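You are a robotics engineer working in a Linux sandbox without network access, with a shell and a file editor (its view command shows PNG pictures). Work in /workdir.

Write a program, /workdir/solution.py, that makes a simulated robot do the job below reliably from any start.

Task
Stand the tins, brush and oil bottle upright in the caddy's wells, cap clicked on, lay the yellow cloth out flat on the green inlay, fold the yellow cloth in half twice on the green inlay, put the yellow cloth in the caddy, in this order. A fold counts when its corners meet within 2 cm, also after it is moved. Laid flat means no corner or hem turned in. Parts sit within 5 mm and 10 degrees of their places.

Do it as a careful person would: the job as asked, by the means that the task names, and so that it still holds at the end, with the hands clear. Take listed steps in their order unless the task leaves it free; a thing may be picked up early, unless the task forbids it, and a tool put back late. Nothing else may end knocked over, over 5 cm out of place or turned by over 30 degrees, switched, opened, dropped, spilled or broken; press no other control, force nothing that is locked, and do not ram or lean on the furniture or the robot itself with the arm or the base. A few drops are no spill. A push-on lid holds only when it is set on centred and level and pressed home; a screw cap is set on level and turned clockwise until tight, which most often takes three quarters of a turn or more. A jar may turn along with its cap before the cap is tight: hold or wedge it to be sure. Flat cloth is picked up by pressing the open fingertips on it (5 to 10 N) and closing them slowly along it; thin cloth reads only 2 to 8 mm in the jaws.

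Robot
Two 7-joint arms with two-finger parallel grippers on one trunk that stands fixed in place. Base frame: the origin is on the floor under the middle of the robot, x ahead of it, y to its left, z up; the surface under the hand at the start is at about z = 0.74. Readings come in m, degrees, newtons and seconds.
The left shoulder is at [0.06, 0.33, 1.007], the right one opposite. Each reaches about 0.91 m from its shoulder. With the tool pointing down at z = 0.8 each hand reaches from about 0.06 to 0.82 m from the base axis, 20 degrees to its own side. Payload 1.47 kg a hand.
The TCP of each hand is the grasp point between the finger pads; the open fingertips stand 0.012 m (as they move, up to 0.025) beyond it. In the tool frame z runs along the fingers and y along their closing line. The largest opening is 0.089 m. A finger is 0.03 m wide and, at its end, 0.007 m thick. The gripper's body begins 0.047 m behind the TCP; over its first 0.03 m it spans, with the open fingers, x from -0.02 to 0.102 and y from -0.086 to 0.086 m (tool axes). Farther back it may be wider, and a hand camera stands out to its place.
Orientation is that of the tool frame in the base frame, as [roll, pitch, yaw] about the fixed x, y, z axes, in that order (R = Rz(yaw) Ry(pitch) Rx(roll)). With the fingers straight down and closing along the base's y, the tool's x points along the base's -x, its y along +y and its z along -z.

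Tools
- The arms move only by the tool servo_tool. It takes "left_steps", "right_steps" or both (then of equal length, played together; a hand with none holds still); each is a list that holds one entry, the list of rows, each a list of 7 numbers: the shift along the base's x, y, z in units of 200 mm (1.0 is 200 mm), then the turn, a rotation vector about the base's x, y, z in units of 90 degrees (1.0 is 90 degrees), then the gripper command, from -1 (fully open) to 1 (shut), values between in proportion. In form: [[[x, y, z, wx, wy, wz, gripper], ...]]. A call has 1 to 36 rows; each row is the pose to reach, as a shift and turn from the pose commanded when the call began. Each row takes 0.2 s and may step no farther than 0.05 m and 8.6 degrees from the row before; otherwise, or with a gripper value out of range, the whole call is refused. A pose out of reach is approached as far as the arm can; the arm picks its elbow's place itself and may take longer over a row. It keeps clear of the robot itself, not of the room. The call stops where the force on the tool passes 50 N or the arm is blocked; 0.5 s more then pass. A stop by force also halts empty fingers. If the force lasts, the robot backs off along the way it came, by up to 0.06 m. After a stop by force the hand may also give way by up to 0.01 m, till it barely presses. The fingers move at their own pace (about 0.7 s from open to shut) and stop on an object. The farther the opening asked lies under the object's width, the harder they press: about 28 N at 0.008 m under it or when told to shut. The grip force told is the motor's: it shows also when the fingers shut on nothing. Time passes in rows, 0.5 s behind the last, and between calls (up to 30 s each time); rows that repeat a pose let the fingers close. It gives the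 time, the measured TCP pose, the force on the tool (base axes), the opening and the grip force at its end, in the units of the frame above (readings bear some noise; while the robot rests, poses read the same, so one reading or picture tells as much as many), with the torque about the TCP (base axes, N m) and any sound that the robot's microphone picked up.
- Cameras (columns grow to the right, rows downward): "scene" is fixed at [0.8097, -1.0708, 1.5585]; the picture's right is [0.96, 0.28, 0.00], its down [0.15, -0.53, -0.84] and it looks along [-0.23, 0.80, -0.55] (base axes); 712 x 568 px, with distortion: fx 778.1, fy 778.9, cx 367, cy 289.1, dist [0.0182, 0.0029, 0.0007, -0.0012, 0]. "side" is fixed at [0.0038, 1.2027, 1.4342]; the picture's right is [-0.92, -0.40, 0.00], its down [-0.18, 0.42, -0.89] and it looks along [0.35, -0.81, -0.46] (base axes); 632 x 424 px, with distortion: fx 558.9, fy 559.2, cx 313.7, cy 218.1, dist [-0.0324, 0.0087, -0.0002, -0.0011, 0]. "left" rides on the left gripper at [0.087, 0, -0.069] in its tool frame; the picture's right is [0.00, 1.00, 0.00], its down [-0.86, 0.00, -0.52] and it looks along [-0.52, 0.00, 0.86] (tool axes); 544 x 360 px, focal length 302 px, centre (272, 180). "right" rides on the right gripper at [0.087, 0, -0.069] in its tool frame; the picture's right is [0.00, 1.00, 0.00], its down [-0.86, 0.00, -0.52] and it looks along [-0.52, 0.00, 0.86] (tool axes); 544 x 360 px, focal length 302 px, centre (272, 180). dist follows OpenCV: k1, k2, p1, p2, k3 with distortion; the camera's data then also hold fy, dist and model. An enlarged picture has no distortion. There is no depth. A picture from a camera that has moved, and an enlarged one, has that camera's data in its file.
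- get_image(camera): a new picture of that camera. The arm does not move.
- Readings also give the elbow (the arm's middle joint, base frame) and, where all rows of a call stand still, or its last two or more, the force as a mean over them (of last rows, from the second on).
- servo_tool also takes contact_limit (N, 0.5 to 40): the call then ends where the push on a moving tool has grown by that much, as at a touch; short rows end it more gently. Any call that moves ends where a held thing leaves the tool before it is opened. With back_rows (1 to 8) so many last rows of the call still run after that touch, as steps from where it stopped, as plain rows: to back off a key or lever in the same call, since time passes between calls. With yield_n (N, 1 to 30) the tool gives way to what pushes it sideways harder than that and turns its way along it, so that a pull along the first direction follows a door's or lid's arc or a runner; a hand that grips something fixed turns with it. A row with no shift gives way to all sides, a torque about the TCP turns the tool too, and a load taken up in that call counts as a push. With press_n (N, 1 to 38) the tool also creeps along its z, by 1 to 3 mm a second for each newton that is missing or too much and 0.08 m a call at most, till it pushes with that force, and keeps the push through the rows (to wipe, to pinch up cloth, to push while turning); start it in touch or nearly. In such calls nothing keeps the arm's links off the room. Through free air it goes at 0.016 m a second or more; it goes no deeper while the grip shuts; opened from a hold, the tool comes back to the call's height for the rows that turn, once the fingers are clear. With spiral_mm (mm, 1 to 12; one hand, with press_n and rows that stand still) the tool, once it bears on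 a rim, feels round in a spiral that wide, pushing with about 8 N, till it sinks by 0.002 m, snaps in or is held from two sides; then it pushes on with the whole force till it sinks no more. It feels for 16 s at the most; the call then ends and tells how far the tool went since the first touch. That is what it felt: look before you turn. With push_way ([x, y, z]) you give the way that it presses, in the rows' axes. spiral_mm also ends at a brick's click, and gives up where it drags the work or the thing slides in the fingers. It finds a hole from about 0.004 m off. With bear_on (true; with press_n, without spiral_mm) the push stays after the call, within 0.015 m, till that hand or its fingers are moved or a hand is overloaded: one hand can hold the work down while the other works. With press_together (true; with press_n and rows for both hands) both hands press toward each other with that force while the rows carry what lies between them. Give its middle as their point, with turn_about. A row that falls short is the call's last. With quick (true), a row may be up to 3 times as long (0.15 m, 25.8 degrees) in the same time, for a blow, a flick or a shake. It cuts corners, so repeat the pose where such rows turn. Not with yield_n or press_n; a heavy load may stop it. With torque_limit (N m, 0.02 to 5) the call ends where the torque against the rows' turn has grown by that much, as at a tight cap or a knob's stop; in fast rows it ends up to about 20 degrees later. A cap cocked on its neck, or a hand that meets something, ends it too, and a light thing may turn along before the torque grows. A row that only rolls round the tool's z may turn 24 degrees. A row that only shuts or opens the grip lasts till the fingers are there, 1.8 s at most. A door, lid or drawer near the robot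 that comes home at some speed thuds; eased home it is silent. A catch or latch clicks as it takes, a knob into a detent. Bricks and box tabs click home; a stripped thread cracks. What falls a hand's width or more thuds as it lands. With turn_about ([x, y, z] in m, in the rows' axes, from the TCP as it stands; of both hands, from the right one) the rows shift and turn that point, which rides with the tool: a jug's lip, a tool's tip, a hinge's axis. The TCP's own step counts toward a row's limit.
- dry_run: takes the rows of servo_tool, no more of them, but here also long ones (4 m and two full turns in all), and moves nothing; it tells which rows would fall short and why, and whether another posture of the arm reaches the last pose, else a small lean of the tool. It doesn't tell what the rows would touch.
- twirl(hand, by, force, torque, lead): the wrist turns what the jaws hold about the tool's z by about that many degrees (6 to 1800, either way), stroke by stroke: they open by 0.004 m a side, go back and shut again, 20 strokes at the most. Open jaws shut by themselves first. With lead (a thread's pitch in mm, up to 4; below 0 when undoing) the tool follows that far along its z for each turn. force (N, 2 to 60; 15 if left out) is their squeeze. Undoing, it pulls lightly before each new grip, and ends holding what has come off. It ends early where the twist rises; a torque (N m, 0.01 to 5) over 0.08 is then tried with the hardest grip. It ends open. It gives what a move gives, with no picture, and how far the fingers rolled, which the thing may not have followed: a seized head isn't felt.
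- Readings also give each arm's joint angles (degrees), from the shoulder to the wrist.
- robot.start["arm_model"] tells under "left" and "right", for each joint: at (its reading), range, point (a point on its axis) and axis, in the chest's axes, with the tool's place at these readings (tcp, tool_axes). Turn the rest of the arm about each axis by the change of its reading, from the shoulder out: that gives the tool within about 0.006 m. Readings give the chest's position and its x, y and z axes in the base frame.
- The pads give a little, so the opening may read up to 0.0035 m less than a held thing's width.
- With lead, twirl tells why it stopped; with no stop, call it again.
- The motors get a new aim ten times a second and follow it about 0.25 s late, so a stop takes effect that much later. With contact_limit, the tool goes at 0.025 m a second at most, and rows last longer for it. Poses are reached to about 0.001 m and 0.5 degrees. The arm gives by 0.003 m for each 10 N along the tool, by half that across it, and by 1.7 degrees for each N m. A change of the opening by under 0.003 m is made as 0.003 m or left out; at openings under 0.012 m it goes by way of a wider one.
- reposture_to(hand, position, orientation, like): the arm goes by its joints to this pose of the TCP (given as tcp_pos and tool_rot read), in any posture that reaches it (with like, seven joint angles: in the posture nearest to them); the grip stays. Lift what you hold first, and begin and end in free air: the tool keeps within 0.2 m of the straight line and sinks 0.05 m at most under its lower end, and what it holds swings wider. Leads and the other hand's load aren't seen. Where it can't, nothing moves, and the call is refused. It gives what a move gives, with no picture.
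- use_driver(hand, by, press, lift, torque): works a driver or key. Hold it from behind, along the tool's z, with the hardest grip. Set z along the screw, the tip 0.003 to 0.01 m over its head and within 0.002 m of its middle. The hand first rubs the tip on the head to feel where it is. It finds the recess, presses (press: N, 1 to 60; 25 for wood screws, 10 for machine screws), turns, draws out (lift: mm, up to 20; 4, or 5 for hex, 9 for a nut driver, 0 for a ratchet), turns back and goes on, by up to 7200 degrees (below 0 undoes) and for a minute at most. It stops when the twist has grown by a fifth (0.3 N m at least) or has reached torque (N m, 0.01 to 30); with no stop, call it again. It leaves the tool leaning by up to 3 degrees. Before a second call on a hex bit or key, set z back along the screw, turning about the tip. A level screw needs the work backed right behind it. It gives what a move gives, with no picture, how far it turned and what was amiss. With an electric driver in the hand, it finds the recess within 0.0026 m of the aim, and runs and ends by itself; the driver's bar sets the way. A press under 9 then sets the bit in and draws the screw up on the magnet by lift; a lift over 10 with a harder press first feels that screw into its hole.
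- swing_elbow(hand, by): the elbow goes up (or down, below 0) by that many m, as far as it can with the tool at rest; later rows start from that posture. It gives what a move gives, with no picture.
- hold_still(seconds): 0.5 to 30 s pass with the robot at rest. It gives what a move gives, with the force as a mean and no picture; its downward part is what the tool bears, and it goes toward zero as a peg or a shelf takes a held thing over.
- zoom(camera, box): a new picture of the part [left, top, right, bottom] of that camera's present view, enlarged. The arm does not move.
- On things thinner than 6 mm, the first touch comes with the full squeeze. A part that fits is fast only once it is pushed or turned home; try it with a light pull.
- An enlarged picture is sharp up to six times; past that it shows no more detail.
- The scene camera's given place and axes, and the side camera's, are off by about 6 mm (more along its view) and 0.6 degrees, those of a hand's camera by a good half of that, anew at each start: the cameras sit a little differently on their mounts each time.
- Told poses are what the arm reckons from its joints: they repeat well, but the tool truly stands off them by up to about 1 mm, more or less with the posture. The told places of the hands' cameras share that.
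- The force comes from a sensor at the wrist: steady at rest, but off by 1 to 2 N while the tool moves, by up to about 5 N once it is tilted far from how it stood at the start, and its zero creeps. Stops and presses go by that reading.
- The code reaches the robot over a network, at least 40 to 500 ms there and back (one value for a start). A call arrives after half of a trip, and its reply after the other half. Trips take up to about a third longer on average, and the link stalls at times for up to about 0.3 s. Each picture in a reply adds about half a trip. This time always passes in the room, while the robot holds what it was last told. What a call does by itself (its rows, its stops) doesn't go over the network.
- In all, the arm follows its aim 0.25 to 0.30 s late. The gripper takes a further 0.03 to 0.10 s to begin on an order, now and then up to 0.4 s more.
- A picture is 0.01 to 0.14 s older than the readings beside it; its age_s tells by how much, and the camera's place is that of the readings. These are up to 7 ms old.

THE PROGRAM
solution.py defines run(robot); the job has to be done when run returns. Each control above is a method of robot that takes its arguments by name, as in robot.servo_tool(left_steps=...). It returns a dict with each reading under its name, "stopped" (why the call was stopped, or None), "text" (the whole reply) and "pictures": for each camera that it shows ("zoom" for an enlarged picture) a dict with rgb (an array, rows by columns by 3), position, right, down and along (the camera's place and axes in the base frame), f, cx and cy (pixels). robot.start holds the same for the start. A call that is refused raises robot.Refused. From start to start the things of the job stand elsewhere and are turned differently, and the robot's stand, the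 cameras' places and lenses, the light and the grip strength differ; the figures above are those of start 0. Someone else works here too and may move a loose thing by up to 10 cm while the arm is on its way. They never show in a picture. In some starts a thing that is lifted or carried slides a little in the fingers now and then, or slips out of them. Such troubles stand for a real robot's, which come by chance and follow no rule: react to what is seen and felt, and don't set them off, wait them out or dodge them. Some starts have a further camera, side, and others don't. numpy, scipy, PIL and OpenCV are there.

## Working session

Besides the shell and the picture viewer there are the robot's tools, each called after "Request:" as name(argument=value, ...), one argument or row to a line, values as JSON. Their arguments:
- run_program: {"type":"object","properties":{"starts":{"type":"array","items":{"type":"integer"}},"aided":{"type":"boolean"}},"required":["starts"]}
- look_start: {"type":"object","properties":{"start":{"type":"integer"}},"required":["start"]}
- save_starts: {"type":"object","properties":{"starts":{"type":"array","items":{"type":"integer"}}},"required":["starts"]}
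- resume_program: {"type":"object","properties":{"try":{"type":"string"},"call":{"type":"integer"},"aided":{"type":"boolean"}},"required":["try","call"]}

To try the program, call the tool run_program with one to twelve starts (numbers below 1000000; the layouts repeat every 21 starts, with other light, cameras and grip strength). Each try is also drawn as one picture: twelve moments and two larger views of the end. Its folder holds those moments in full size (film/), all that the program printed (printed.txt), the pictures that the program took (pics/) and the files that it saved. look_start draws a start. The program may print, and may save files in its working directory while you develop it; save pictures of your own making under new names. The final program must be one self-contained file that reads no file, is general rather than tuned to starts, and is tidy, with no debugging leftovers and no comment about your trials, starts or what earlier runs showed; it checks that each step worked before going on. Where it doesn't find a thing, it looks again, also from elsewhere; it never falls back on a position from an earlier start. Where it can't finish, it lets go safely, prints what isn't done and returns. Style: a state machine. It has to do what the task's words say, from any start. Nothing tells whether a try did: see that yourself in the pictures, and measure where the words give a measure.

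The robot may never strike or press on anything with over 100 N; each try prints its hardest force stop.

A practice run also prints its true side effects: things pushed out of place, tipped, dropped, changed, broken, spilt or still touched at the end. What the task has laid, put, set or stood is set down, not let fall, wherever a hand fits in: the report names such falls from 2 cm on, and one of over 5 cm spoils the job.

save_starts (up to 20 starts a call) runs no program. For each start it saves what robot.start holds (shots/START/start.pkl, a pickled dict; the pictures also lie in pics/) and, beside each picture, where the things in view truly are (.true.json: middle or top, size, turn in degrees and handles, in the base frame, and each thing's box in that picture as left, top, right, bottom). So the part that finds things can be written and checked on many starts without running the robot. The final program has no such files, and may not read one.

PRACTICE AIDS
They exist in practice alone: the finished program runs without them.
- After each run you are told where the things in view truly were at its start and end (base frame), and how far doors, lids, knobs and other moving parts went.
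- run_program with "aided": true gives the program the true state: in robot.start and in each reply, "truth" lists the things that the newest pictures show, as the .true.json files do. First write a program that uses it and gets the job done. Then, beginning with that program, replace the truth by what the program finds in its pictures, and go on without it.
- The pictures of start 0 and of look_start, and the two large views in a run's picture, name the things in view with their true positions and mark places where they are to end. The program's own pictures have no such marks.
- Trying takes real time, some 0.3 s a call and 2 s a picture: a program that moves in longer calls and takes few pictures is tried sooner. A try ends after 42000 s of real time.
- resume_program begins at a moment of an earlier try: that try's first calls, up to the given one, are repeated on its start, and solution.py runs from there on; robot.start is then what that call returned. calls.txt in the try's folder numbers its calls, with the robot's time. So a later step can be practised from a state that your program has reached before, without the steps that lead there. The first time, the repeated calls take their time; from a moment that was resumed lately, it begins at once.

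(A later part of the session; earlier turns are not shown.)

```bash
cd /workdir && cat src/80_folder.py
```

```text
# ----------------------------------------------------------------------------
# Spreading, squaring and folding the cloth, and putting it away
# ----------------------------------------------------------------------------

class Folder(Pincher):
    OFFS = (0, 15, -15, 30, -30, 45, -45, 60, -60, 75, -75)
    HIGH = 0.44
    ASLANT = ((0.09, -0.09, 0.47), (0.07, -0.1, 0.4), (0.17, -0.02, 0.19), (0.28, 0.07, 0.05), (0.32, 0.1, 0.02))

    def __init__(self, scout):
        super().__init__(scout)
        self.missed = []
        self.crosswise = self.turned_over = False
        self.top = 1

    # Spreading

    @staticmethod
    def corner_pinch(corner, toward):
        """A pinch in a corner that closes square to its side that leads toward another corner."""
        inward = unit(corner.sides.sum(0))
        along, other = sorted(corner.sides, key=lambda side: -side @ unit(toward - corner.tip))
        if corner.sharp > 0.4 and abs(along @ other) < 0.35:
            return Pinch(corner.tip + 0.016 * along + 0.0105 * other, azimuth(across(along)), 0.043)
        return Pinch(corner.tip + 0.022 * inward, azimuth(inward), 0.046)

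    def corner_pairs(self, sheet):
        """Corners for the left and the right hand, best the cloth's own that end a whole short side: [(score, a, b)]."""
        options = []
        corners = [c for c in sheet.corners if c.tip[0] > self.inlay.near - 0.02]
        for a, b in itertools.permutations(corners, 2):
            span, line = norm(a.tip - b.tip), unit(a.tip - b.tip)
            if span > 0.12 and abs(wrap(90 - azimuth(line))) < 115:
                between = b.tip + np.linspace(0.15, 0.85, 8)[:, None] * span * line
                edge = ramp(np.mean([sheet.off_outline(p) for p in between]), 0.018, 0.008) * max(a.sharp, b.sharp)
                ahead = ramp(-(sheet.middle - a.tip) @ across(line), 0.0, 0.05) * ramp(line[1], 0.3, 0.8)
                whole = max(4 * ramp(abs(span - SHORT + 0.002), 0.02, 0.01), 2.5 * ramp(abs(span - LONG), 0.02, 0.01),
                            1.5 * ramp(abs(span - 0.285), 0.07, 0.035))
                score = (1.5 * (a.sharp + b.sharp) + 5 * min(span, 0.3) + edge * (1.5 + 1.2 * ahead + whole)
                         - 2 * (span > LONG + 0.025) - 4 * (self.crosswise and span > 0.35)
                         - sum(0.8 for p in self.missed for c in (a, b) if norm(p - c.tip) < 0.04))
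                options.append((score, a, b))
        return sorted(options, key=lambda o: -o[0])

    def take_corners(self, sheet, xy):
        """Pinches the cloth at the best two corners that can be reached and lifted; None if it isn't held."""
        pairs, options = self.corner_pairs(sheet), []
        for score, a, b in pairs[:30]:
            if len(options) < 8:
                pinches = {"left": self.corner_pinch(a, b.tip), "right": self.corner_pinch(b, a.tip)}
                options += [(score - 0.4 * cost, hold, a, b) for cost, hold in self.holds_for(pinches, xy, self.HIGH, self.OFFS)]
        for score, hold, a, b in sorted(options, key=lambda o: -o[0]):
            if self.approach(hold.poses, hold.lifting(xy, self.HIGH)):
                log('   choose', round(score, 2), round(pairs[0][0], 2), round(hold.line), [(c.tip.round(3).tolist(), round(c.sharp, 2)) for c in (a, b)])  #DBG
                self.missed += [a.tip, b.tip]
                if self.pinch(hold.poses, 6):
                    return hold
                self.missed = self.missed[:-2] + [c.tip for h, c in zip(HANDS, (a, b)) if not self.holds(h)]
                self.set_down()
                return None
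        self.fetch(sheet)
        return None

    def fetch(self, sheet):
        """Draws the cloth toward the near middle of the lane with one hand, so that other corners come in reach."""
        inlay = self.inlay
        goal = np.array([inlay.near + 0.15, inlay.middle(SHORT)])
        inner = sheet.border[::25] + 0.03 * np.array([unit(sheet.middle - p) for p in sheet.border[::25]])
        spots = [p for p in inner if p[0] > inlay.near + 0.01 and all(norm(p - other) > 0.04 for other in self.missed)]
        by = goal - sheet.middle if norm(goal - sheet.middle) > 0.05 else np.array([0.1, 0.0])
        for spot, hand in itertools.product(sorted(spots, key=lambda p: -p @ by)[:12], HANDS):
            for _, q in self.stances(hand, Pinch(spot, azimuth(by), 0.05), 0, self.OFFS)[:1]:
                end = np.maximum(spot + by, (inlay.near + 0.04, inlay.right + 0.04))
                there = {hand: by_tip(hand, at(end, self.room.table + 0.06), q[3], q[4:6])}
                self.scout.park(*HANDS)
                if self.approach({hand: q}, [there]):
                    self.missed.append(spot)
                    if self.pinch({hand: q}, 8, lift=0.05):
                        self.carry([there], step=0.03)
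                    return self.set_down([hand])
        raise Trouble("no part of the cloth can be reached")

    def drape(self, hold, y, low, end):
        """Lowers the hanging cloth before the table's edge and draws it along the line y onto the inlay,
        as far as x = end or until nothing trails."""
        near = self.inlay.near
        limit = near + 0.2
        while limit < near + LONG + 0.03 and self.wrists_clear(hold.at((limit + 0.005, y), 0.003)):
            limit += 0.005
        before, last = near - 0.06, min(near + LONG - 0.012, limit - 0.03)
        end = min(end, last)
        log('   DRAPE', round(end - near, 3), round(limit - near, 3))  #DBG
        self.carry([hold.at((before, y), self.HIGH)] + [hold.at((before, y), low)] * 3)
        self.carry([hold.at((before + share * (end - before), y), height)
                    for share, height in ((0.35, 0.6 * low), (0.75, 0.045), (0.95, 0.025))], step=0.03)
        while end < last and self.trails():
            end = min(end + 0.06, last)
            self.carry([hold.at((end - 0.015, y), 0.025)], step=0.02)
        self.carry([self.lowered(hold.at((end, y), 0.0), 0.004)], step=0.02)
        logcloth2(self, 'laid')  #DBG
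        self.let_go(HANDS, self.room.table + 0.003, (min(0.04, limit - end), 0))
        self.missed = []

    def spread(self, sheet):
        """Lifts the cloth by two corners, pulls it taut and lays it out."""
        arms, inlay = self.arms, self.inlay
        aloft = np.array([inlay.near + 0.06, inlay.middle(SHORT)])
        hold = self.take_corners(sheet, aloft)
        if hold is None:
            return
        self.turned_over = (sheet.middle - hold.middle) @ heading(hold.line - 90) > 0.05
        self.carry(hold.lifting(aloft, self.HIGH))
        arms.move({h: [moved(arms.pose(h), (0, SIDE[h] * max(0.02, 0.48 - hold.span) / 2, 0))] for h in HANDS},
                  step=0.02, contact_limit=3)
        hold = Hold({h: arms.pose(h) for h in HANDS}, self.room.table)
        log('   TAUT', round(hold.span, 4), arms.force('left'), arms.force('right'))  #DBG
        low, length = (0.3, LONG) if sheet.nearly_open and abs(hold.span - 0.265) < 0.035 else (0.16, 0.23)
        y = inlay.middle(min(hold.span, LONG - 0.03) + 0.025)
        self.crosswise, hold.span = hold.span > 0.34, min(hold.span - 0.005, 0.33)
        hold.straighten((inlay.near + 0.1, y), 0.1)
        self.carry([hold.at((aloft[0], y), self.HIGH)])
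        self.drape(hold, y, low, inlay.near + length)

    def peel(self, hand, q):
        """Pinches lightly, anew if need be, until the jaws have the top layer alone; failing that, more layers."""
        for opening, force, thickest in ((0.03, 4, 0.003), (0.027, 4, 0.003), (0.034, 3, 0.003), (0.04, 7, 0.02)):
            if self.pinch({hand: moved(q, opening=opening)}, force, lift=0.012) and self.arms.width(hand) < thickest:
                return True
            self.arms.shift(hand, opening=0.03)
        return False

    def shake_out(self, sheet):
        """Lifts the cloth by the top layer at one corner, so that its folds fall open, and lays it out aslant.
        As only one hand has it, it stays over the table."""
        inlay, table = self.inlay, self.room.table
        y = inlay.middle(SHORT)
        self.scout.park(*HANDS)
        self.crosswise = self.turned_over = False
        for corner in sorted(sheet.corners, key=lambda c: norm(c.tip - (inlay.near, inlay.right))
                             + sum(norm(p - c.tip) < 0.04 for p in self.missed)):
            inward = unit(corner.sides.sum(0))
            pinch = Pinch(corner.tip + 0.038 * inward, azimuth(inward), 0.04)
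            for hand in sorted(HANDS, key=lambda h: -SIDE[h] * y) * int(pinch.point[0] > inlay.near):
                tips = [at(pinch.point, table + 0.2)] + [(inlay.near + ahead, y + SIDE[hand] * aside, table + height)
                                                        for ahead, aside, height in self.ASLANT]
                for _, q in self.stances(hand, pinch, 0, self.OFFS)[:2]:
                    way = [{hand: by_tip(hand, np.array(tip), q[3])} for tip in tips]
                    if self.approach({hand: q}, way):
                        self.missed.append(corner.tip)
                        if self.peel(hand, q):
                            self.carry(way[:2])
                            self.carry(way[2:] + [self.lowered(way[-1], 0.004)], step=0.03)
                            self.let_go([hand], table + 0.003, 0.025 * unit((1, SIDE[hand])))
                            self.missed = []
                        return
        self.fetch(sheet)

    # Shifting it with the fingertips

    def touch(self, spots, ways, force):
        """Presses the shut fingertips on the cloth at spots from which they can slide on by ways, both given by hand.
        Returns the reading that stands for the force, or None if they cannot get there."""
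        table, ends = self.room.table, {}
        for h, spot in spots.items():
            out = outward(h, spot)
            ends[h] = resting(h, by_tip(h, at(spot + ways[h], table), out + wrap(azimuth(ways[h]) - out, 180)), table)
        poses = {h: moved(q, at(-ways[h], 0)) for h, q in ends.items()}
        return self.press(poses, force) if self.wrists_clear(ends) and self.approach(poses, [ends]) else None

    def slide(self, ways, reading):
        """Slides the pressing fingertips by ways and lifts them."""
        arms = self.arms
        arms.move({h: [moved(arms.pose(h), at(way, 0))] * 3 for h, way in ways.items()},
                  step=max(0.002, *(norm(way) / 10 for way in ways.values())), press_n=reading, push_way=DOWN)
        arms.move({h: [moved(arms.pose(h), 0.04 * UP)] for h in ways})

    def draw(self, choices, ways, force):
        """Draws the cloth by ways with the fingertips, at the first choice of spots that they can get to."""
        for spots in choices:
            reading = self.touch(spots, ways, force)
            if reading:
                return self.slide(ways, reading)

    def settle(self, sheet):
        """Draws the cloth by its far end till all of it is on the inlay."""
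        near, right, left = self.inlay.overhang(sheet.border)
        ends = {h: sheet.border[np.argmax(sheet.border @ (1, SIDE[h]))] for h in HANDS}
        by = np.array([0.07 if near > 0.018 else max(near + 0.008, 0.004), max(right + 0.006, 0) - max(left + 0.006, 0)])
        log('   SETTLE', by.round(4))  #DBG
        self.draw([{h: end + inset * unit(sheet.middle - end) for h, end in ends.items()} for inset in np.arange(0.035, 0.13, 0.015)],
                  {h: by for h in HANDS}, 6)

    def square(self, sheet):
        """Pulls the shorter diagonal of the flat cloth out, so that its corners stand square."""
        choices = [{h: sheet.point(far if SIDE[h] * sheet.skew < 0 else 0.08, 0.5 + 0.42 * SIDE[h]) for h in HANDS}
                   for far in (0.92, 0.88, 0.84)]
        pull = unit(choices[0]["left"] - choices[0]["right"]) * (0.0055 + abs(sheet.skew) / 1.1)
        log('   SQUARE', round(sheet.skew * 1000, 1))  #DBG
        self.draw(choices, {h: SIDE[h] * pull / 2 for h in HANDS}, 7)

    # Folding

    def take_line(self, left, right, opening, force, xy, height, open_end=None):
        """Pinches up the cloth at two points and lifts it to over xy, so that it hangs in halves from the line
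        through them; None if it isn't held. The hand at an open end has to squeeze both layers there:
        where a pleat of the outer one props its jaws apart, the pinch is made anew a little to one side."""
        aside = unit(across(left - right))
        pinches = {"left": Pinch(left, azimuth(aside), opening), "right": Pinch(right, azimuth(aside), opening)}
        for _, hold in self.holds_for(pinches, xy, height):
            if self.approach(hold.poses, hold.lifting(xy, height)):
                log('   FOLD line', round(hold.line, 1), hold.middle.round(4), round(hold.span, 4))  #DBG
                reading = self.nip(hold.poses, force)
                for shift in (-0.003, 0.003):
                    if open_end and self.arms.width(open_end) > 0.0068:
                        self.unpinch(hold.poses, reading)
                        logcloth2(self, 'unpinched')  #DBG
                        reading = self.nip({h: moved(q, at(shift * aside, 0)) for h, q in hold.poses.items()}, force)
                if not self.lift(HANDS, 0.015) or open_end and min(map(self.arms.width, HANDS)) < 0.0028:
                    return self.set_down()
                logcloth2(self, 'pinched')  #DBG
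                self.carry([hold.at(hold.middle, height, hold.line)] + hold.lifting(xy, height)[1:], step=0.025)
                return hold
        raise Trouble("the line to be folded along cannot be reached")

    def fold_first(self, sheet, force):
        """Folds the cloth across its length and draws it over the table's edge onto the inlay, the fold ahead."""
        near, y = self.inlay.near, self.inlay.middle(SHORT)
        left, right = (sheet.point(0, aside) + unit(sheet.point(1, aside) - sheet.point(0, aside))
                       * ((LONG + sheet.length(aside)) / 4 + 0.002) for aside in (1, 0))
        inset = 0.018 * unit(left - right)
        hold = self.take_line(left - inset, right + inset, 0.044, force, np.array([near - 0.06, y]), 0.214)
        if hold:
            self.carry([hold.at((near - 0.06, y), 0.124)] * 3, step=0.025)
            way = [hold.at((near + x, y), height) for x, height in ((0.037, 0.074), (0.164, 0.025), (0.214, 0.015))]
            self.carry(way + [self.lowered(way[-1], 0.008)], step=0.02)
            self.let_go(HANDS, self.room.table + 0.012, (0.02, 0))

    def flatter_side(self, sheet):
        """The side (1 left, -1 right) where the once folded cloth's corners stand up less.
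        Seen from over the other side, they seem to lie the farther out, the higher they stand."""
        level, aside, widths = self.room.table + 0.002, unit(sheet.point(0, 1) - sheet.point(0, 0)), {}
        self.scout.park("right")
        for side in (1, -1):
            view = self.scout.view_of("left", at(sheet.point(0, 0.5 - 0.45 * side), level), 0.37, (0, -8), (0,))
            seen = view and Sheet.find([view], sheet.plan, level)
            keep('side', [bare(view)], (self.inlay.near, self.inlay.right))  #DBG
            if seen:
                widths[side] = np.ptp(seen.border[np.abs((seen.border - sheet.point(0, 0.5)) @ across(aside)) < 0.03] @ aside)
        log('   SIDES', {side: round(1000 * w, 1) for side, w in widths.items()})  #DBG
        return min(widths, key=widths.get, default=1)

    def fold_second(self, sheet, force):
        """Folds the cloth across its width in the same way, with the flatter corners on top.
        The fold is left round, to be taken by later."""
        near, y = self.inlay.near, self.inlay.right + 0.23
        self.top = self.flatter_side(sheet)
        far_end, near_end = sheet.point(1, 0.5), sheet.point(0, 0.5)
        line = unit(far_end - near_end)
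        points = (far_end - 0.04 * line, near_end + 0.018 * line)[::self.top]
        hold = self.take_line(*points, 0.056, force, np.array([near - 0.01, y]), 0.16, HANDS[self.top > 0])
        if hold:
            for height in (0.16, 0.05):
                self.carry([hold.at((near - 0.09, y), height, back=15)] * 2, step=0.025)
            way = [hold.at((near + x, y), height, back=15) for x, height in ((0.01, 0.036), (0.094, 0.025), (0.145, 0.02))]
            self.carry(way + [self.lowered(way[-1], 0.008)], step=0.02)
            logcloth2(self, 'laid')  #DBG
            self.let_go(HANDS, self.room.table + 0.01)

    def press_corners(self, sheet):
        """Presses down the four corners of the twice folded cloth."""
        hand = "right" if self.top > 0 else "left"
        corner = sheet.point(0, (1 + SIDE[hand]) / 2)
        inward = unit(unit(sheet.point(1, (1 + SIDE[hand]) / 2) - corner) + unit(sheet.point(0, 0.5) - corner))
        self.scout.park(*(h for h in HANDS if h != hand))
        self.draw([{hand: corner + 0.02 * inward}], {hand: -1e-4 * inward}, 6)

    # Putting it away

    def view_tray(self):
        view = self.scout.view_of("right", self.room.caddy.tray(), 0.36)
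        if view is None:
            raise Trouble("the right hand cannot look into the tray")
        return view

    def towing(self, start, way):
        """The way from a point into the tray for a cloth that trails toward `way`: [(tip, turn of the cloth)]."""
        caddy = self.room.caddy
        gate, end, inward = caddy.point(0, 0.15)[:2], caddy.point(0, -0.028)[:2], heading(caddy.yaw - 90)
        a, b, c, d = start, start - 0.07 * way, gate - 0.65 * norm(gate - start) * inward, gate
        t = np.linspace(0, 1, 21)[1:, None]
        path = np.vstack([(1 - t) ** 3 * a + 3 * t * (1 - t) ** 2 * b + 3 * t ** 2 * (1 - t) * c + t ** 3 * d,
                          np.linspace(gate, end, 13)[1:]])
        found, trail = [], way
        for last, point in zip([start, *path], path):
            trail = unit(last + 0.07 * trail - point)
            height = np.interp((end - point) @ inward, (0, 0.004, 0.028, 0.09, 0.18, 0.25), (0.016, 0.025, 0.06, 0.07, 0.06, 0.025))
            found.append((at(point, self.room.table + height), wrap(azimuth(trail) - azimuth(way))))
        return found

    def stow(self, sheet, force):
        """Takes the folded cloth by the middle of its last fold and tows it over the caddy's side into the tray."""
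        spine, way = sheet.spine
        pinch = Pinch(spine + 0.0125 * way, azimuth(way), 0.045)
        path = self.towing(spine + 0.035 * way, way)
        for _, q in self.stances("right", pinch, path[-1][1])[:6]:
            stations = [{"right": by_tip("right", tip, q[3] + turn, (1 - k / len(path)) * q[4:6])} for k, (tip, turn) in enumerate(path)]
            if self.approach({"right": q}, stations[2::3] + stations[-1:]):
                if not self.pinch({"right": q}, force, {"right": way}, 0.012):
                    return self.set_down(["right"])
                logcloth2(self, 'laid')  #DBG
                self.carry(stations, step=0.02)
                logcloth2(self, 'laid')  #DBG
                return self.let_go(["right"], self.room.caddy.tray()[2] + 0.01)
        raise Trouble("the folded cloth cannot be reached")

    def in_tray(self):
        """The cloth as it is seen in the caddy, if all of it lies in the tray."""
        caddy, view = self.room.caddy, self.view_tray()
        plan = Plan(caddy.top[:2] - 0.25, caddy.top[:2] + 0.3, 0.001)
        sheet = Sheet.find([view], plan, caddy.tray()[2] + 0.004)
        logsheet(self, sheet, [view], 'tray')  #DBG
        inner = sheet and sheet.middle + 0.95 * (sheet.border - sheet.middle)
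        return sheet if sheet and sheet.whole and all(caddy.over_tray(at(p, 0)) for p in inner[::10]) else None
```

Request:
run_program(
  starts=[3,4,6,7,8,9,10,12,13,14,16,17],
  aided=true,
)

```text
start 3: the program ran to its end; ended at 765 s after 428 calls; force stops 0; side effects: none; picture: runs/079_start3/film.png
truly, at the start (base frame, m): polish tin middle [0.477, -0.29, 0.762], turned -89.0 degrees; wax tin middle [0.443, -0.466, 0.762], turned 124.0 degrees; oil bottle middle [0.481, -0.375, 0.782], turned -159.0 degrees; dusting brush middle [0.534, -0.073, 0.748], turned 31.0 degrees; black bottle cap middle [0.414, -0.381, 0.749], turned 166.0 degrees; yellow cloth middle [0.641, 0.004, 0.762], its own corners [[0.575, 0.069, 0.741], [0.52, -0.007, 0.753], [0.699, -0.084, 0.741], [0.67, 0.06, 0.751]], 22% lying open; green inlay top [0.688, 0.177, 0.74], turned -90.0 degrees; caddy top [0.648, -0.288, 0.745], turned -90.0 degrees; caddy middle [0.648, -0.32, 0.753], turned -90.0 degrees
truly, at the end (base frame, m): polish tin middle [0.477, -0.29, 0.762], turned -89.0 degrees; wax tin middle [0.443, -0.466, 0.762], turned 124.0 degrees; oil bottle middle [0.481, -0.375, 0.782], turned -159.0 degrees; dusting brush middle [0.644, -0.483, 0.748], turned 18.0 degrees; black bottle cap middle [0.414, -0.381, 0.749], turned 166.0 degrees; yellow cloth middle [0.535, 0.021, 0.744], its own corners [[0.457, 0.175, 0.746], [0.434, -0.119, 0.741], [0.418, -0.083, 0.743], [0.442, 0.144, 0.746]], 48% lying open; green inlay top [0.688, 0.177, 0.74], turned -90.0 degrees; caddy top [0.648, -0.288, 0.745], turned -90.0 degrees; blue t-shirt middle [0.595, 0.332, 0.762], its own corners (two of the hem, then the upper outer ends) [[0.544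, 0.309, 0.743], [0.599, 0.338, 0.742], [0.627, 0.27, 0.741], [0.551, 0.447, 0.741]], the middle of its top edge [0.64, 0.367, 0.742], 22% lying open; caddy middle [0.648, -0.32, 0.753], turned -90.0 degrees
rounds 5 2953

start 4: the program ran to its end; ended at 846 s after 473 calls; force stops 0; side effects: none; picture: runs/079_start4/film.png
truly, at the start (base frame, m): polish tin middle [0.455, -0.124, 0.762], turned -156.0 degrees; wax tin middle [0.447, -0.205, 0.762], turned 150.0 degrees; oil bottle middle [0.472, -0.319, 0.782], turned -13.0 degrees; dusting brush middle [0.471, 0.047, 0.748], turned -21.0 degrees; black bottle cap middle [0.472, -0.363, 0.749], turned 174.0 degrees; yellow cloth middle [0.668, 0.17, 0.758], its own corners [[0.614, 0.219, 0.741], [0.578, 0.132, 0.756], [0.824, 0.133, 0.747], [0.692, 0.303, 0.741]], 27% lying open; green inlay top [0.688, 0.277, 0.74], turned -90.0 degrees; caddy top [0.648, -0.188, 0.745], turned -90.0 degrees; caddy middle [0.648, -0.22, 0.753], turned -90.0 degrees; blue t-shirt middle [0.595, 0.432, 0.762], its own corners (two of the hem, then the upper outer ends) [[0.544, 0.409, 0.743], [0.599, 0.438, 0.742], [0.627, 0.37, 0.741], [0.551, 0.547, 0.741]], the middle of its top edge [0.64, 0.467, 0.742], 22% lying open
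truly, at the end (base frame, m): polish tin middle [0.455, -0.124, 0.762], turned -156.0 degrees; wax tin middle [0.447, -0.205, 0.762], turned 150.0 degrees; oil bottle middle [0.472, -0.319, 0.782], turned -13.0 degrees; dusting brush middle [0.643, -0.385, 0.748], turned -28.0 degrees; black bottle cap middle [0.472, -0.363, 0.749], turned 174.0 degrees; yellow cloth middle [0.527, 0.117, 0.744], its own corners [[0.439, 0.264, 0.741], [0.433, -0.02, 0.741], [0.418, -0.005, 0.741], [0.434, 0.235, 0.754]], 45% lying open; green inlay top [0.688, 0.277, 0.74], turned -90.0 degrees; caddy top [0.648, -0.188, 0.745], turned -90.0 degrees; blue t-shirt middle [0.595, 0.432, 0.762], its own corners (two of the hem, then the upper outer ends) [[0.544, 0.409, 0.743], [0.599, 0.438, 0.742], [0.627, 0.37, 0.741], [0.551, 0.547, 0.741]], the middle of its top edge [0.64, 0.467, 0.742], 22% lying open; caddy middle [0.648, -0.22, 0.753], turned -90.0 degrees
rounds 6 3056

start 6: the program ran to its end; ended at 510 s after 248 calls; force stops 0; side effects: club tee was pushed out of place; picture: runs/079_start6/film.png
truly, at the start (base frame, m): polish tin middle [0.454, -0.289, 0.762], turned -121.0 degrees; wax tin middle [0.469, -0.441, 0.762], turned 24.0 degrees; oil bottle middle [0.449, -0.355, 0.782], turned -83.0 degrees; dusting brush middle [0.565, -0.086, 0.748], turned 16.0 degrees; black bottle cap middle [0.387, -0.392, 0.749], turned -175.0 degrees; yellow cloth middle [0.671, -0.044, 0.762], its own corners [[0.627, 0.011, 0.741], [0.565, -0.023, 0.76], [0.737, -0.134, 0.742], [0.729, 0.043, 0.741]], 20% lying open; green inlay top [0.688, 0.177, 0.74], turned -90.0 degrees; caddy top [0.648, -0.288, 0.745], turned -90.0 degrees; caddy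 middle [0.648, -0.32, 0.753], turned -90.0 degrees
truly, at the end (base frame, m): polish tin middle [0.454, -0.289, 0.762], turned -121.0 degrees; wax tin middle [0.469, -0.441, 0.762], turned 24.0 degrees; oil bottle middle [0.449, -0.355, 0.782], turned -83.0 degrees; dusting brush middle [0.645, -0.487, 0.748], turned 59.0 degrees; black bottle cap middle [0.387, -0.392, 0.749], turned -175.0 degrees; yellow cloth middle [0.686, -0.004, 0.742], its own corners [[0.896, 0.092, 0.758], [0.839, -0.125, 0.748], [0.478, -0.137, 0.741], [0.495, 0.063, 0.752]], 78% lying open; green inlay top [0.688, 0.177, 0.74], turned -90.0 degrees; caddy top [0.648, -0.288, 0.745], turned -90.0 degrees; blue t-shirt middle [0.67, 0.144, 0.749], its own corners (two of the hem, then the upper outer ends) [[0.556, 0.024, 0.743], [0.841, 0.089, 0.759], [0.88, 0.105, 0.762], [0.407, 0.176, 0.754]], the middle of its top edge [0.636, 0.062, 0.744], 52% lying open; caddy middle [0.648, -0.32, 0.753], turned -90.0 degrees
time up
rounds 8 3748

start 7: the program ran to its end; ended at 817 s after 426 calls; force stops 0; side effects: care brush on the floor; picture: runs/079_start7/film.png
truly, at the start (base frame, m): polish tin middle [0.439, -0.23, 0.762], turned -92.0 degrees; wax tin middle [0.479, -0.295, 0.762], turned -85.0 degrees; oil bottle middle [0.433, -0.451, 0.782], turned 28.0 degrees; dusting brush middle [0.497, -0.063, 0.748], turned -4.0 degrees; black bottle cap middle [0.446, -0.369, 0.749], turned 129.0 degrees; yellow cloth middle [0.687, -0.032, 0.758], its own corners [[0.623, 0.007, 0.741], [0.565, -0.059, 0.748], [0.799, -0.102, 0.741], [0.744, 0.098, 0.741]], 28% lying open; green inlay top [0.688, 0.177, 0.74], turned -90.0 degrees; caddy top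 [0.648, -0.288, 0.745], turned -90.0 degrees; blue t-shirt middle [0.595, 0.332, 0.762], its own corners (two of the hem, then the upper outer ends) [[0.544, 0.309, 0.743], [0.599, 0.338, 0.742], [0.627, 0.27, 0.741], [0.551, 0.447, 0.741]], the middle of its top edge [0.64, 0.367, 0.742], 22% lying open; caddy middle [0.648, -0.32, 0.753], turned -90.0 degrees
truly, at the end (base frame, m): polish tin middle [0.439, -0.23, 0.762], turned -92.0 degrees; wax tin middle [0.479, -0.295, 0.762], turned -85.0 degrees; oil bottle middle [0.433, -0.451, 0.782], turned 28.0 degrees; dusting brush middle [0.507, -0.622, 0.008], turned -77.0 degrees; black bottle cap middle [0.446, -0.369, 0.749], turned 129.0 degrees; yellow cloth middle [0.531, 0.029, 0.744], its own corners [[0.423, 0.166, 0.741], [0.449, -0.12, 0.741], [0.441, -0.108, 0.745], [0.43, 0.151, 0.747]], 47% lying open; green inlay top [0.688, 0.177, 0.74], turned -90.0 degrees; caddy top [0.648, -0.288, 0.745], turned -90.0 degrees; blue t-shirt middle [0.595, 0.332, 0.762], its own corners (two of the hem, then the upper outer ends) [[0.544, 0.309, 0.743], [0.599, 0.338, 0.742], [0.627, 0.27, 0.741], [0.551, 0.447, 0.741]], the middle of its top edge [0.64, 0.367, 0.742], 22% lying open; caddy middle [0.648, -0.32, 0.753], turned -90.0 degrees
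rounds 6 3130

start 8: the program ran to its end; ended at 847 s after 492 calls; force stops 0; side effects: none; picture: runs/079_start8/film.png
truly, at the start (base frame, m): polish tin middle [0.412, -0.123, 0.762], turned -95.0 degrees; wax tin middle [0.397, -0.222, 0.762], turned -104.0 degrees; oil bottle middle [0.393, -0.307, 0.782], turned 162.0 degrees; dusting brush middle [0.441, 0.049, 0.748], turned -13.0 degrees; black bottle cap middle [0.407, -0.356, 0.749], turned -128.0 degrees; yellow cloth middle [0.67, 0.08, 0.76], its own corners [[0.595, 0.115, 0.741], [0.545, 0.053, 0.756], [0.762, 0.009, 0.743], [0.688, 0.153, 0.753]], 24% lying open; green inlay top [0.638, 0.277, 0.74], turned -90.0 degrees; caddy top [0.598, -0.188, 0.745], turned -90.0 degrees; caddy middle [0.598, -0.22, 0.753], turned -90.0 degrees
truly, at the end (base frame, m): polish tin middle [0.412, -0.123, 0.762], turned -95.0 degrees; wax tin middle [0.397, -0.222, 0.762], turned -104.0 degrees; oil bottle middle [0.393, -0.307, 0.782], turned 162.0 degrees; dusting brush middle [0.595, -0.386, 0.748], turned 0.0 degrees; black bottle cap middle [0.407, -0.356, 0.749], turned -128.0 degrees; yellow cloth middle [0.494, 0.131, 0.744], its own corners [[0.395, 0.266, 0.741], [0.394, -0.006, 0.741], [0.386, 0.01, 0.741], [0.393, 0.255, 0.743]], 47% lying open; green inlay top [0.638, 0.277, 0.74], turned -90.0 degrees; caddy top [0.598, -0.188, 0.745], turned -90.0 degrees; blue t-shirt middle [0.545, 0.432, 0.762], its own corners (two of the hem, then the upper outer ends) [[0.494, 0.409, 0.743], [0.549, 0.438, 0.742], [0.577, 0.37, 0.741], [0.501, 0.547, 0.741]], the middle of its top edge [0.59, 0.467, 0.742], 22% lying open
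rounds 6 3036

start 9: the program ran to its end; ended at 739 s after 410 calls; force stops 0; side effects: none; picture: runs/079_start9/film.png
truly, at the start (base frame, m): polish tin middle [0.358, -0.185, 0.762], turned -168.0 degrees; wax tin middle [0.33, -0.364, 0.762], turned 113.0 degrees; oil bottle middle [0.333, -0.301, 0.782], turned 73.0 degrees; dusting brush middle [0.463, -0.07, 0.748], turned 13.0 degrees; black bottle cap middle [0.326, -0.44, 0.749], turned 136.0 degrees; yellow cloth middle [0.486, 0.041, 0.757], its own corners [[0.405, 0.061, 0.741], [0.372, 0.008, 0.762], [0.581, -0.027, 0.741], [0.606, 0.154, 0.742]], 31% lying open; green inlay top [0.588, 0.227, 0.74], turned -90.0 degrees; caddy top [0.548, -0.238, 0.745], turned -90.0 degrees; caddy middle [0.548, -0.27, 0.753], turned -90.0 degrees
truly, at the end (base frame, m): polish tin middle [0.358, -0.185, 0.762], turned -168.0 degrees; wax tin middle [0.33, -0.364, 0.762], turned 113.0 degrees; oil bottle middle [0.333, -0.301, 0.782], turned 73.0 degrees; dusting brush middle [0.546, -0.433, 0.748], turned -88.0 degrees; black bottle cap middle [0.326, -0.44, 0.749], turned 136.0 degrees; yellow cloth middle [0.454, 0.081, 0.745], its own corners [[0.352, 0.205, 0.741], [0.347, -0.033, 0.743], [0.343, -0.043, 0.741], [0.385, 0.229, 0.753]], 46% lying open; green inlay top [0.588, 0.227, 0.74], turned -90.0 degrees; caddy top [0.548, -0.238, 0.745], turned -90.0 degrees; blue t-shirt middle [0.495, 0.382, 0.762], its own corners (two of the hem, then the upper outer ends) [[0.444, 0.359, 0.743], [0.499, 0.388, 0.742], [0.527, 0.32, 0.741], [0.451, 0.497, 0.741]], the middle of its top edge [0.54, 0.417, 0.742], 22% lying open; caddy middle [0.548, -0.27, 0.753], turned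 -90.0 degrees
rounds 2 2910

start 10: the program ran to its end; ended at 804 s after 427 calls; force stops 0; side effects: none; picture: runs/079_start10/film.png
truly, at the start (base frame, m): polish tin middle [0.365, -0.255, 0.762], turned -76.0 degrees; wax tin middle [0.352, -0.366, 0.762], turned -102.0 degrees; oil bottle middle [0.304, -0.251, 0.782], turned 91.0 degrees; dusting brush middle [0.396, -0.068, 0.748], turned 34.0 degrees; black bottle cap middle [0.313, -0.44, 0.749], turned 115.0 degrees; yellow cloth middle [0.548, 0.031, 0.762], its own corners [[0.48, 0.063, 0.741], [0.43, 0.006, 0.751], [0.61, -0.048, 0.741], [0.533, 0.08, 0.772]], 19% lying open; green inlay top [0.588, 0.177, 0.74], turned -90.0 degrees; caddy top [0.548, -0.288, 0.745], turned -90.0 degrees; caddy middle [0.548, -0.32, 0.753], turned -90.0 degrees; blue t-shirt middle [0.495, 0.332, 0.762], its own corners (two of the hem, then the upper outer ends) [[0.444, 0.309, 0.743], [0.499, 0.338, 0.742], [0.527, 0.27, 0.741], [0.451, 0.447, 0.741]], the middle of its top edge [0.54, 0.367, 0.742], 22% lying open
truly, at the end (base frame, m): polish tin middle [0.365, -0.255, 0.762], turned -76.0 degrees; wax tin middle [0.352, -0.366, 0.762], turned -102.0 degrees; oil bottle middle [0.304, -0.251, 0.782], turned 91.0 degrees; dusting brush middle [0.547, -0.485, 0.748], turned -61.0 degrees; black bottle cap middle [0.313, -0.44, 0.749], turned 115.0 degrees; yellow cloth middle [0.436, 0.025, 0.745], its own corners [[0.324, 0.144, 0.742], [0.339, -0.108, 0.743], [0.35, -0.118, 0.741], [0.339, 0.162, 0.741]], 46% lying open; green inlay top [0.588, 0.177, 0.74], turned -90.0 degrees; caddy top [0.548, -0.288, 0.745], turned -90.0 degrees; blue t-shirt middle [0.495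, 0.332, 0.762], its own corners (two of the hem, then the upper outer ends) [[0.444, 0.309, 0.743], [0.499, 0.338, 0.742], [0.527, 0.27, 0.741], [0.451, 0.447, 0.741]], the middle of its top edge [0.54, 0.367, 0.742], 22% lying open
rounds 3 3188

start 12: the program ran to its end; ended at 831 s after 458 calls; force stops 0; side effects: none; picture: runs/079_start12/film.png
truly, at the start (base frame, m): polish tin middle [0.385, -0.22, 0.762], turned 150.0 degrees; wax tin middle [0.411, -0.302, 0.762], turned 77.0 degrees; oil bottle middle [0.401, -0.422, 0.782], turned -117.0 degrees; dusting brush middle [0.476, -0.115, 0.748], turned -3.0 degrees; black bottle cap middle [0.35, -0.312, 0.749], turned 123.0 degrees; yellow cloth middle [0.622, -0.017, 0.757], its own corners [[0.582, 0.045, 0.741], [0.517, 0.008, 0.762], [0.657, -0.16, 0.742], [0.693, 0.071, 0.755]], 26% lying open; green inlay top [0.638, 0.177, 0.74], turned -90.0 degrees; caddy top [0.598, -0.288, 0.745], turned -90.0 degrees; caddy middle [0.598, -0.32, 0.753], turned -90.0 degrees
truly, at the end (base frame, m): polish tin middle [0.385, -0.22, 0.762], turned 150.0 degrees; wax tin middle [0.411, -0.302, 0.762], turned 77.0 degrees; oil bottle middle [0.401, -0.422, 0.782], turned -117.0 degrees; dusting brush middle [0.593, -0.486, 0.748], turned 22.0 degrees; black bottle cap middle [0.35, -0.312, 0.749], turned 123.0 degrees; yellow cloth middle [0.488, 0.028, 0.744], its own corners [[0.386, -0.105, 0.746], [0.404, 0.145, 0.751], [0.382, 0.16, 0.745], [0.406, -0.123, 0.741]], 47% lying open; green inlay top [0.638, 0.177, 0.74], turned -90.0 degrees; caddy top [0.598, -0.288, 0.745], turned -90.0 degrees; caddy middle [0.598, -0.32, 0.753], turned -90.0 degrees; blue t-shirt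 middle [0.545, 0.332, 0.762], its own corners (two of the hem, then the upper outer ends) [[0.494, 0.309, 0.743], [0.549, 0.338, 0.742], [0.577, 0.27, 0.741], [0.501, 0.447, 0.741]], the middle of its top edge [0.59, 0.367, 0.742], 22% lying open
rounds 7 2913

start 13: the program ran to its end; ended at 865 s after 462 calls; force stops 0; side effects: none; picture: runs/079_start13/film.png
truly, at the start (base frame, m): polish tin middle [0.467, -0.174, 0.762], turned -13.0 degrees; wax tin middle [0.411, -0.292, 0.762], turned 1.0 degrees; oil bottle middle [0.47, -0.281, 0.782], turned 25.0 degrees; dusting brush middle [0.51, 0.043, 0.748], turned 21.0 degrees; black bottle cap middle [0.425, -0.379, 0.749], turned 152.0 degrees; yellow cloth middle [0.634, 0.086, 0.762], its own corners [[0.572, 0.148, 0.741], [0.516, 0.092, 0.748], [0.701, 0.002, 0.741], [0.637, 0.131, 0.774]], 18% lying open; green inlay top [0.688, 0.277, 0.74], turned -90.0 degrees; caddy top [0.648, -0.188, 0.745], turned -90.0 degrees; caddy middle [0.648, -0.22, 0.753], turned -90.0 degrees
truly, at the end (base frame, m): polish tin middle [0.467, -0.174, 0.762], turned -13.0 degrees; wax tin middle [0.411, -0.292, 0.762], turned 1.0 degrees; oil bottle middle [0.47, -0.281, 0.782], turned 25.0 degrees; dusting brush middle [0.646, -0.387, 0.748], turned 36.0 degrees; black bottle cap middle [0.425, -0.379, 0.749], turned 152.0 degrees; yellow cloth middle [0.537, 0.137, 0.744], its own corners [[0.448, -0.002, 0.755], [0.444, 0.247, 0.747], [0.433, 0.273, 0.741], [0.449, 0.001, 0.75]], 48% lying open; green inlay top [0.688, 0.277, 0.74], turned -90.0 degrees; caddy top [0.648, -0.188, 0.745], turned -90.0 degrees; blue t-shirt middle [0.595, 0.432, 0.762], its own corners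 (two of the hem, then the upper outer ends) [[0.544, 0.409, 0.743], [0.599, 0.438, 0.742], [0.627, 0.37, 0.741], [0.551, 0.547, 0.741]], the middle of its top edge [0.64, 0.467, 0.742], 22% lying open
rounds 12 2994

start 14: the program ran to its end; ended at 832 s after 480 calls; force stops 0; side effects: none; picture: runs/079_start14/film.png
truly, at the start (base frame, m): polish tin middle [0.397, -0.172, 0.762], turned -141.0 degrees; wax tin middle [0.399, -0.354, 0.762], turned -179.0 degrees; oil bottle middle [0.41, -0.415, 0.782], turned -35.0 degrees; dusting brush middle [0.403, 0.003, 0.748], turned -14.0 degrees; black bottle cap middle [0.346, -0.107, 0.749], turned -164.0 degrees; yellow cloth middle [0.527, 0.048, 0.76], its own corners [[0.459, 0.07, 0.741], [0.447, -0.049, 0.748], [0.57, -0.025, 0.741], [0.535, 0.195, 0.751]], 22% lying open; green inlay top [0.638, 0.227, 0.74], turned -90.0 degrees; caddy top [0.598, -0.238, 0.745], turned -90.0 degrees; caddy middle [0.598, -0.271, 0.753], turned -90.0 degrees; blue t-shirt middle [0.545, 0.382, 0.762], its own corners (two of the hem, then the upper outer ends) [[0.494, 0.359, 0.743], [0.549, 0.388, 0.742], [0.577, 0.32, 0.741], [0.501, 0.497, 0.741]], the middle of its top edge [0.59, 0.417, 0.742], 22% lying open
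truly, at the end (base frame, m): polish tin middle [0.397, -0.172, 0.762], turned -141.0 degrees; wax tin middle [0.399, -0.354, 0.762], turned -179.0 degrees; oil bottle middle [0.41, -0.415, 0.782], turned -35.0 degrees; dusting brush middle [0.599, -0.436, 0.748], turned -1.0 degrees; black bottle cap middle [0.442, -0.168, 0.749], turned -93.0 degrees; yellow cloth middle [0.483, 0.079, 0.744], its own corners [[0.374, -0.044, 0.745], [0.389, 0.214, 0.752], [0.385, 0.214, 0.743], [0.381, -0.061, 0.741]], 48% lying open; green inlay top [0.638, 0.227, 0.74], turned -90.0 degrees; caddy top [0.598, -0.238, 0.745], turned -90.0 degrees; blue t-shirt middle [0.545, 0.382, 0.762], its own corners (two of the hem, then the upper outer ends) [[0.494, 0.359, 0.743], [0.549, 0.388, 0.742], [0.577, 0.32, 0.741], [0.501, 0.497, 0.741]], the middle of its top edge [0.59, 0.417, 0.742], 22% lying open; caddy middle [0.598, -0.271, 0.753], turned -90.0 degrees
rounds 4 3079

start 16: the program ran to its end; ended at 839 s after 421 calls; force stops 0; side effects: none; picture: runs/079_start16/film.png
truly, at the start (base frame, m): polish tin middle [0.455, -0.178, 0.762], turned 98.0 degrees; wax tin middle [0.471, -0.38, 0.762], turned -143.0 degrees; oil bottle middle [0.408, -0.391, 0.782], turned -76.0 degrees; dusting brush middle [0.482, -0.035, 0.748], turned 11.0 degrees; black bottle cap middle [0.459, -0.27, 0.749], turned -179.0 degrees; yellow cloth middle [0.668, -0.013, 0.76], its own corners [[0.607, 0.038, 0.741], [0.554, -0.003, 0.759], [0.79, -0.078, 0.744], [0.691, 0.086, 0.741]], 23% lying open; green inlay top [0.688, 0.227, 0.74], turned -90.0 degrees; caddy top [0.648, -0.238, 0.745], turned -90.0 degrees; caddy middle [0.648, -0.27, 0.753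], turned -90.0 degrees
truly, at the end (base frame, m): polish tin middle [0.455, -0.178, 0.762], turned 98.0 degrees; wax tin middle [0.471, -0.38, 0.762], turned -143.0 degrees; oil bottle middle [0.408, -0.391, 0.782], turned -76.0 degrees; dusting brush middle [0.647, -0.436, 0.748], turned 5.0 degrees; black bottle cap middle [0.459, -0.27, 0.749], turned -179.0 degrees; yellow cloth middle [0.533, 0.081, 0.744], its own corners [[0.423, -0.05, 0.746], [0.453, 0.232, 0.741], [0.435, 0.214, 0.747], [0.424, -0.041, 0.75]], 49% lying open; green inlay top [0.688, 0.227, 0.74], turned -90.0 degrees; caddy top [0.648, -0.238, 0.745], turned -90.0 degrees; blue t-shirt middle [0.595, 0.382, 0.762], its own corners (two of the hem, then the upper outer ends) [[0.544, 0.359, 0.743], [0.599, 0.388, 0.742], [0.627, 0.32, 0.741], [0.551, 0.497, 0.741]], the middle of its top edge [0.64, 0.417, 0.742], 22% lying open; caddy middle [0.648, -0.27, 0.753], turned -90.0 degrees
rounds 6 3006

start 17: the program ran to its end; ended at 832 s after 429 calls; force stops 0; side effects: none; picture: runs/079_start17/film.png
truly, at the start (base frame, m): polish tin middle [0.314, -0.196, 0.762], turned -76.0 degrees; wax tin middle [0.348, -0.378, 0.762], turned 149.0 degrees; oil bottle middle [0.384, -0.199, 0.782], turned -31.0 degrees; dusting brush middle [0.4, -0.062, 0.748], turned 27.0 degrees; black bottle cap middle [0.346, -0.3, 0.749], turned -89.0 degrees; yellow cloth middle [0.591, 0.007, 0.76], its own corners [[0.52, 0.066, 0.741], [0.479, -0.008, 0.75], [0.676, -0.08, 0.741], [0.565, 0.068, 0.779]], 19% lying open; green inlay top [0.588, 0.227, 0.74], turned -90.0 degrees; caddy top [0.548, -0.238, 0.745], turned -90.0 degrees; blue t-shirt middle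 [0.495, 0.382, 0.762], its own corners (two of the hem, then the upper outer ends) [[0.444, 0.359, 0.743], [0.499, 0.388, 0.742], [0.527, 0.32, 0.741], [0.451, 0.497, 0.741]], the middle of its top edge [0.54, 0.417, 0.742], 22% lying open; caddy middle [0.548, -0.27, 0.753], turned -90.0 degrees
truly, at the end (base frame, m): polish tin middle [0.314, -0.196, 0.762], turned -76.0 degrees; wax tin middle [0.348, -0.378, 0.762], turned 149.0 degrees; oil bottle middle [0.384, -0.199, 0.782], turned -31.0 degrees; dusting brush middle [0.542, -0.439, 0.748], turned 10.0 degrees; black bottle cap middle [0.346, -0.3, 0.749], turned -89.0 degrees; yellow cloth middle [0.447, 0.076, 0.744], its own corners [[0.364, 0.218, 0.742], [0.329, -0.041, 0.742], [0.321, -0.037, 0.741], [0.398, 0.227, 0.749]], 47% lying open; green inlay top [0.588, 0.227, 0.74], turned -90.0 degrees; caddy top [0.548, -0.238, 0.745], turned -90.0 degrees; blue t-shirt middle [0.495, 0.382, 0.762], its own corners (two of the hem, then the upper outer ends) [[0.444, 0.359, 0.743], [0.499, 0.388, 0.742], [0.527, 0.32, 0.741], [0.451, 0.497, 0.741]], the middle of its top edge [0.54, 0.417, 0.742], 22% lying open; caddy middle [0.548, -0.27, 0.753], turned -90.0 degrees
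rounds 5 3065
```

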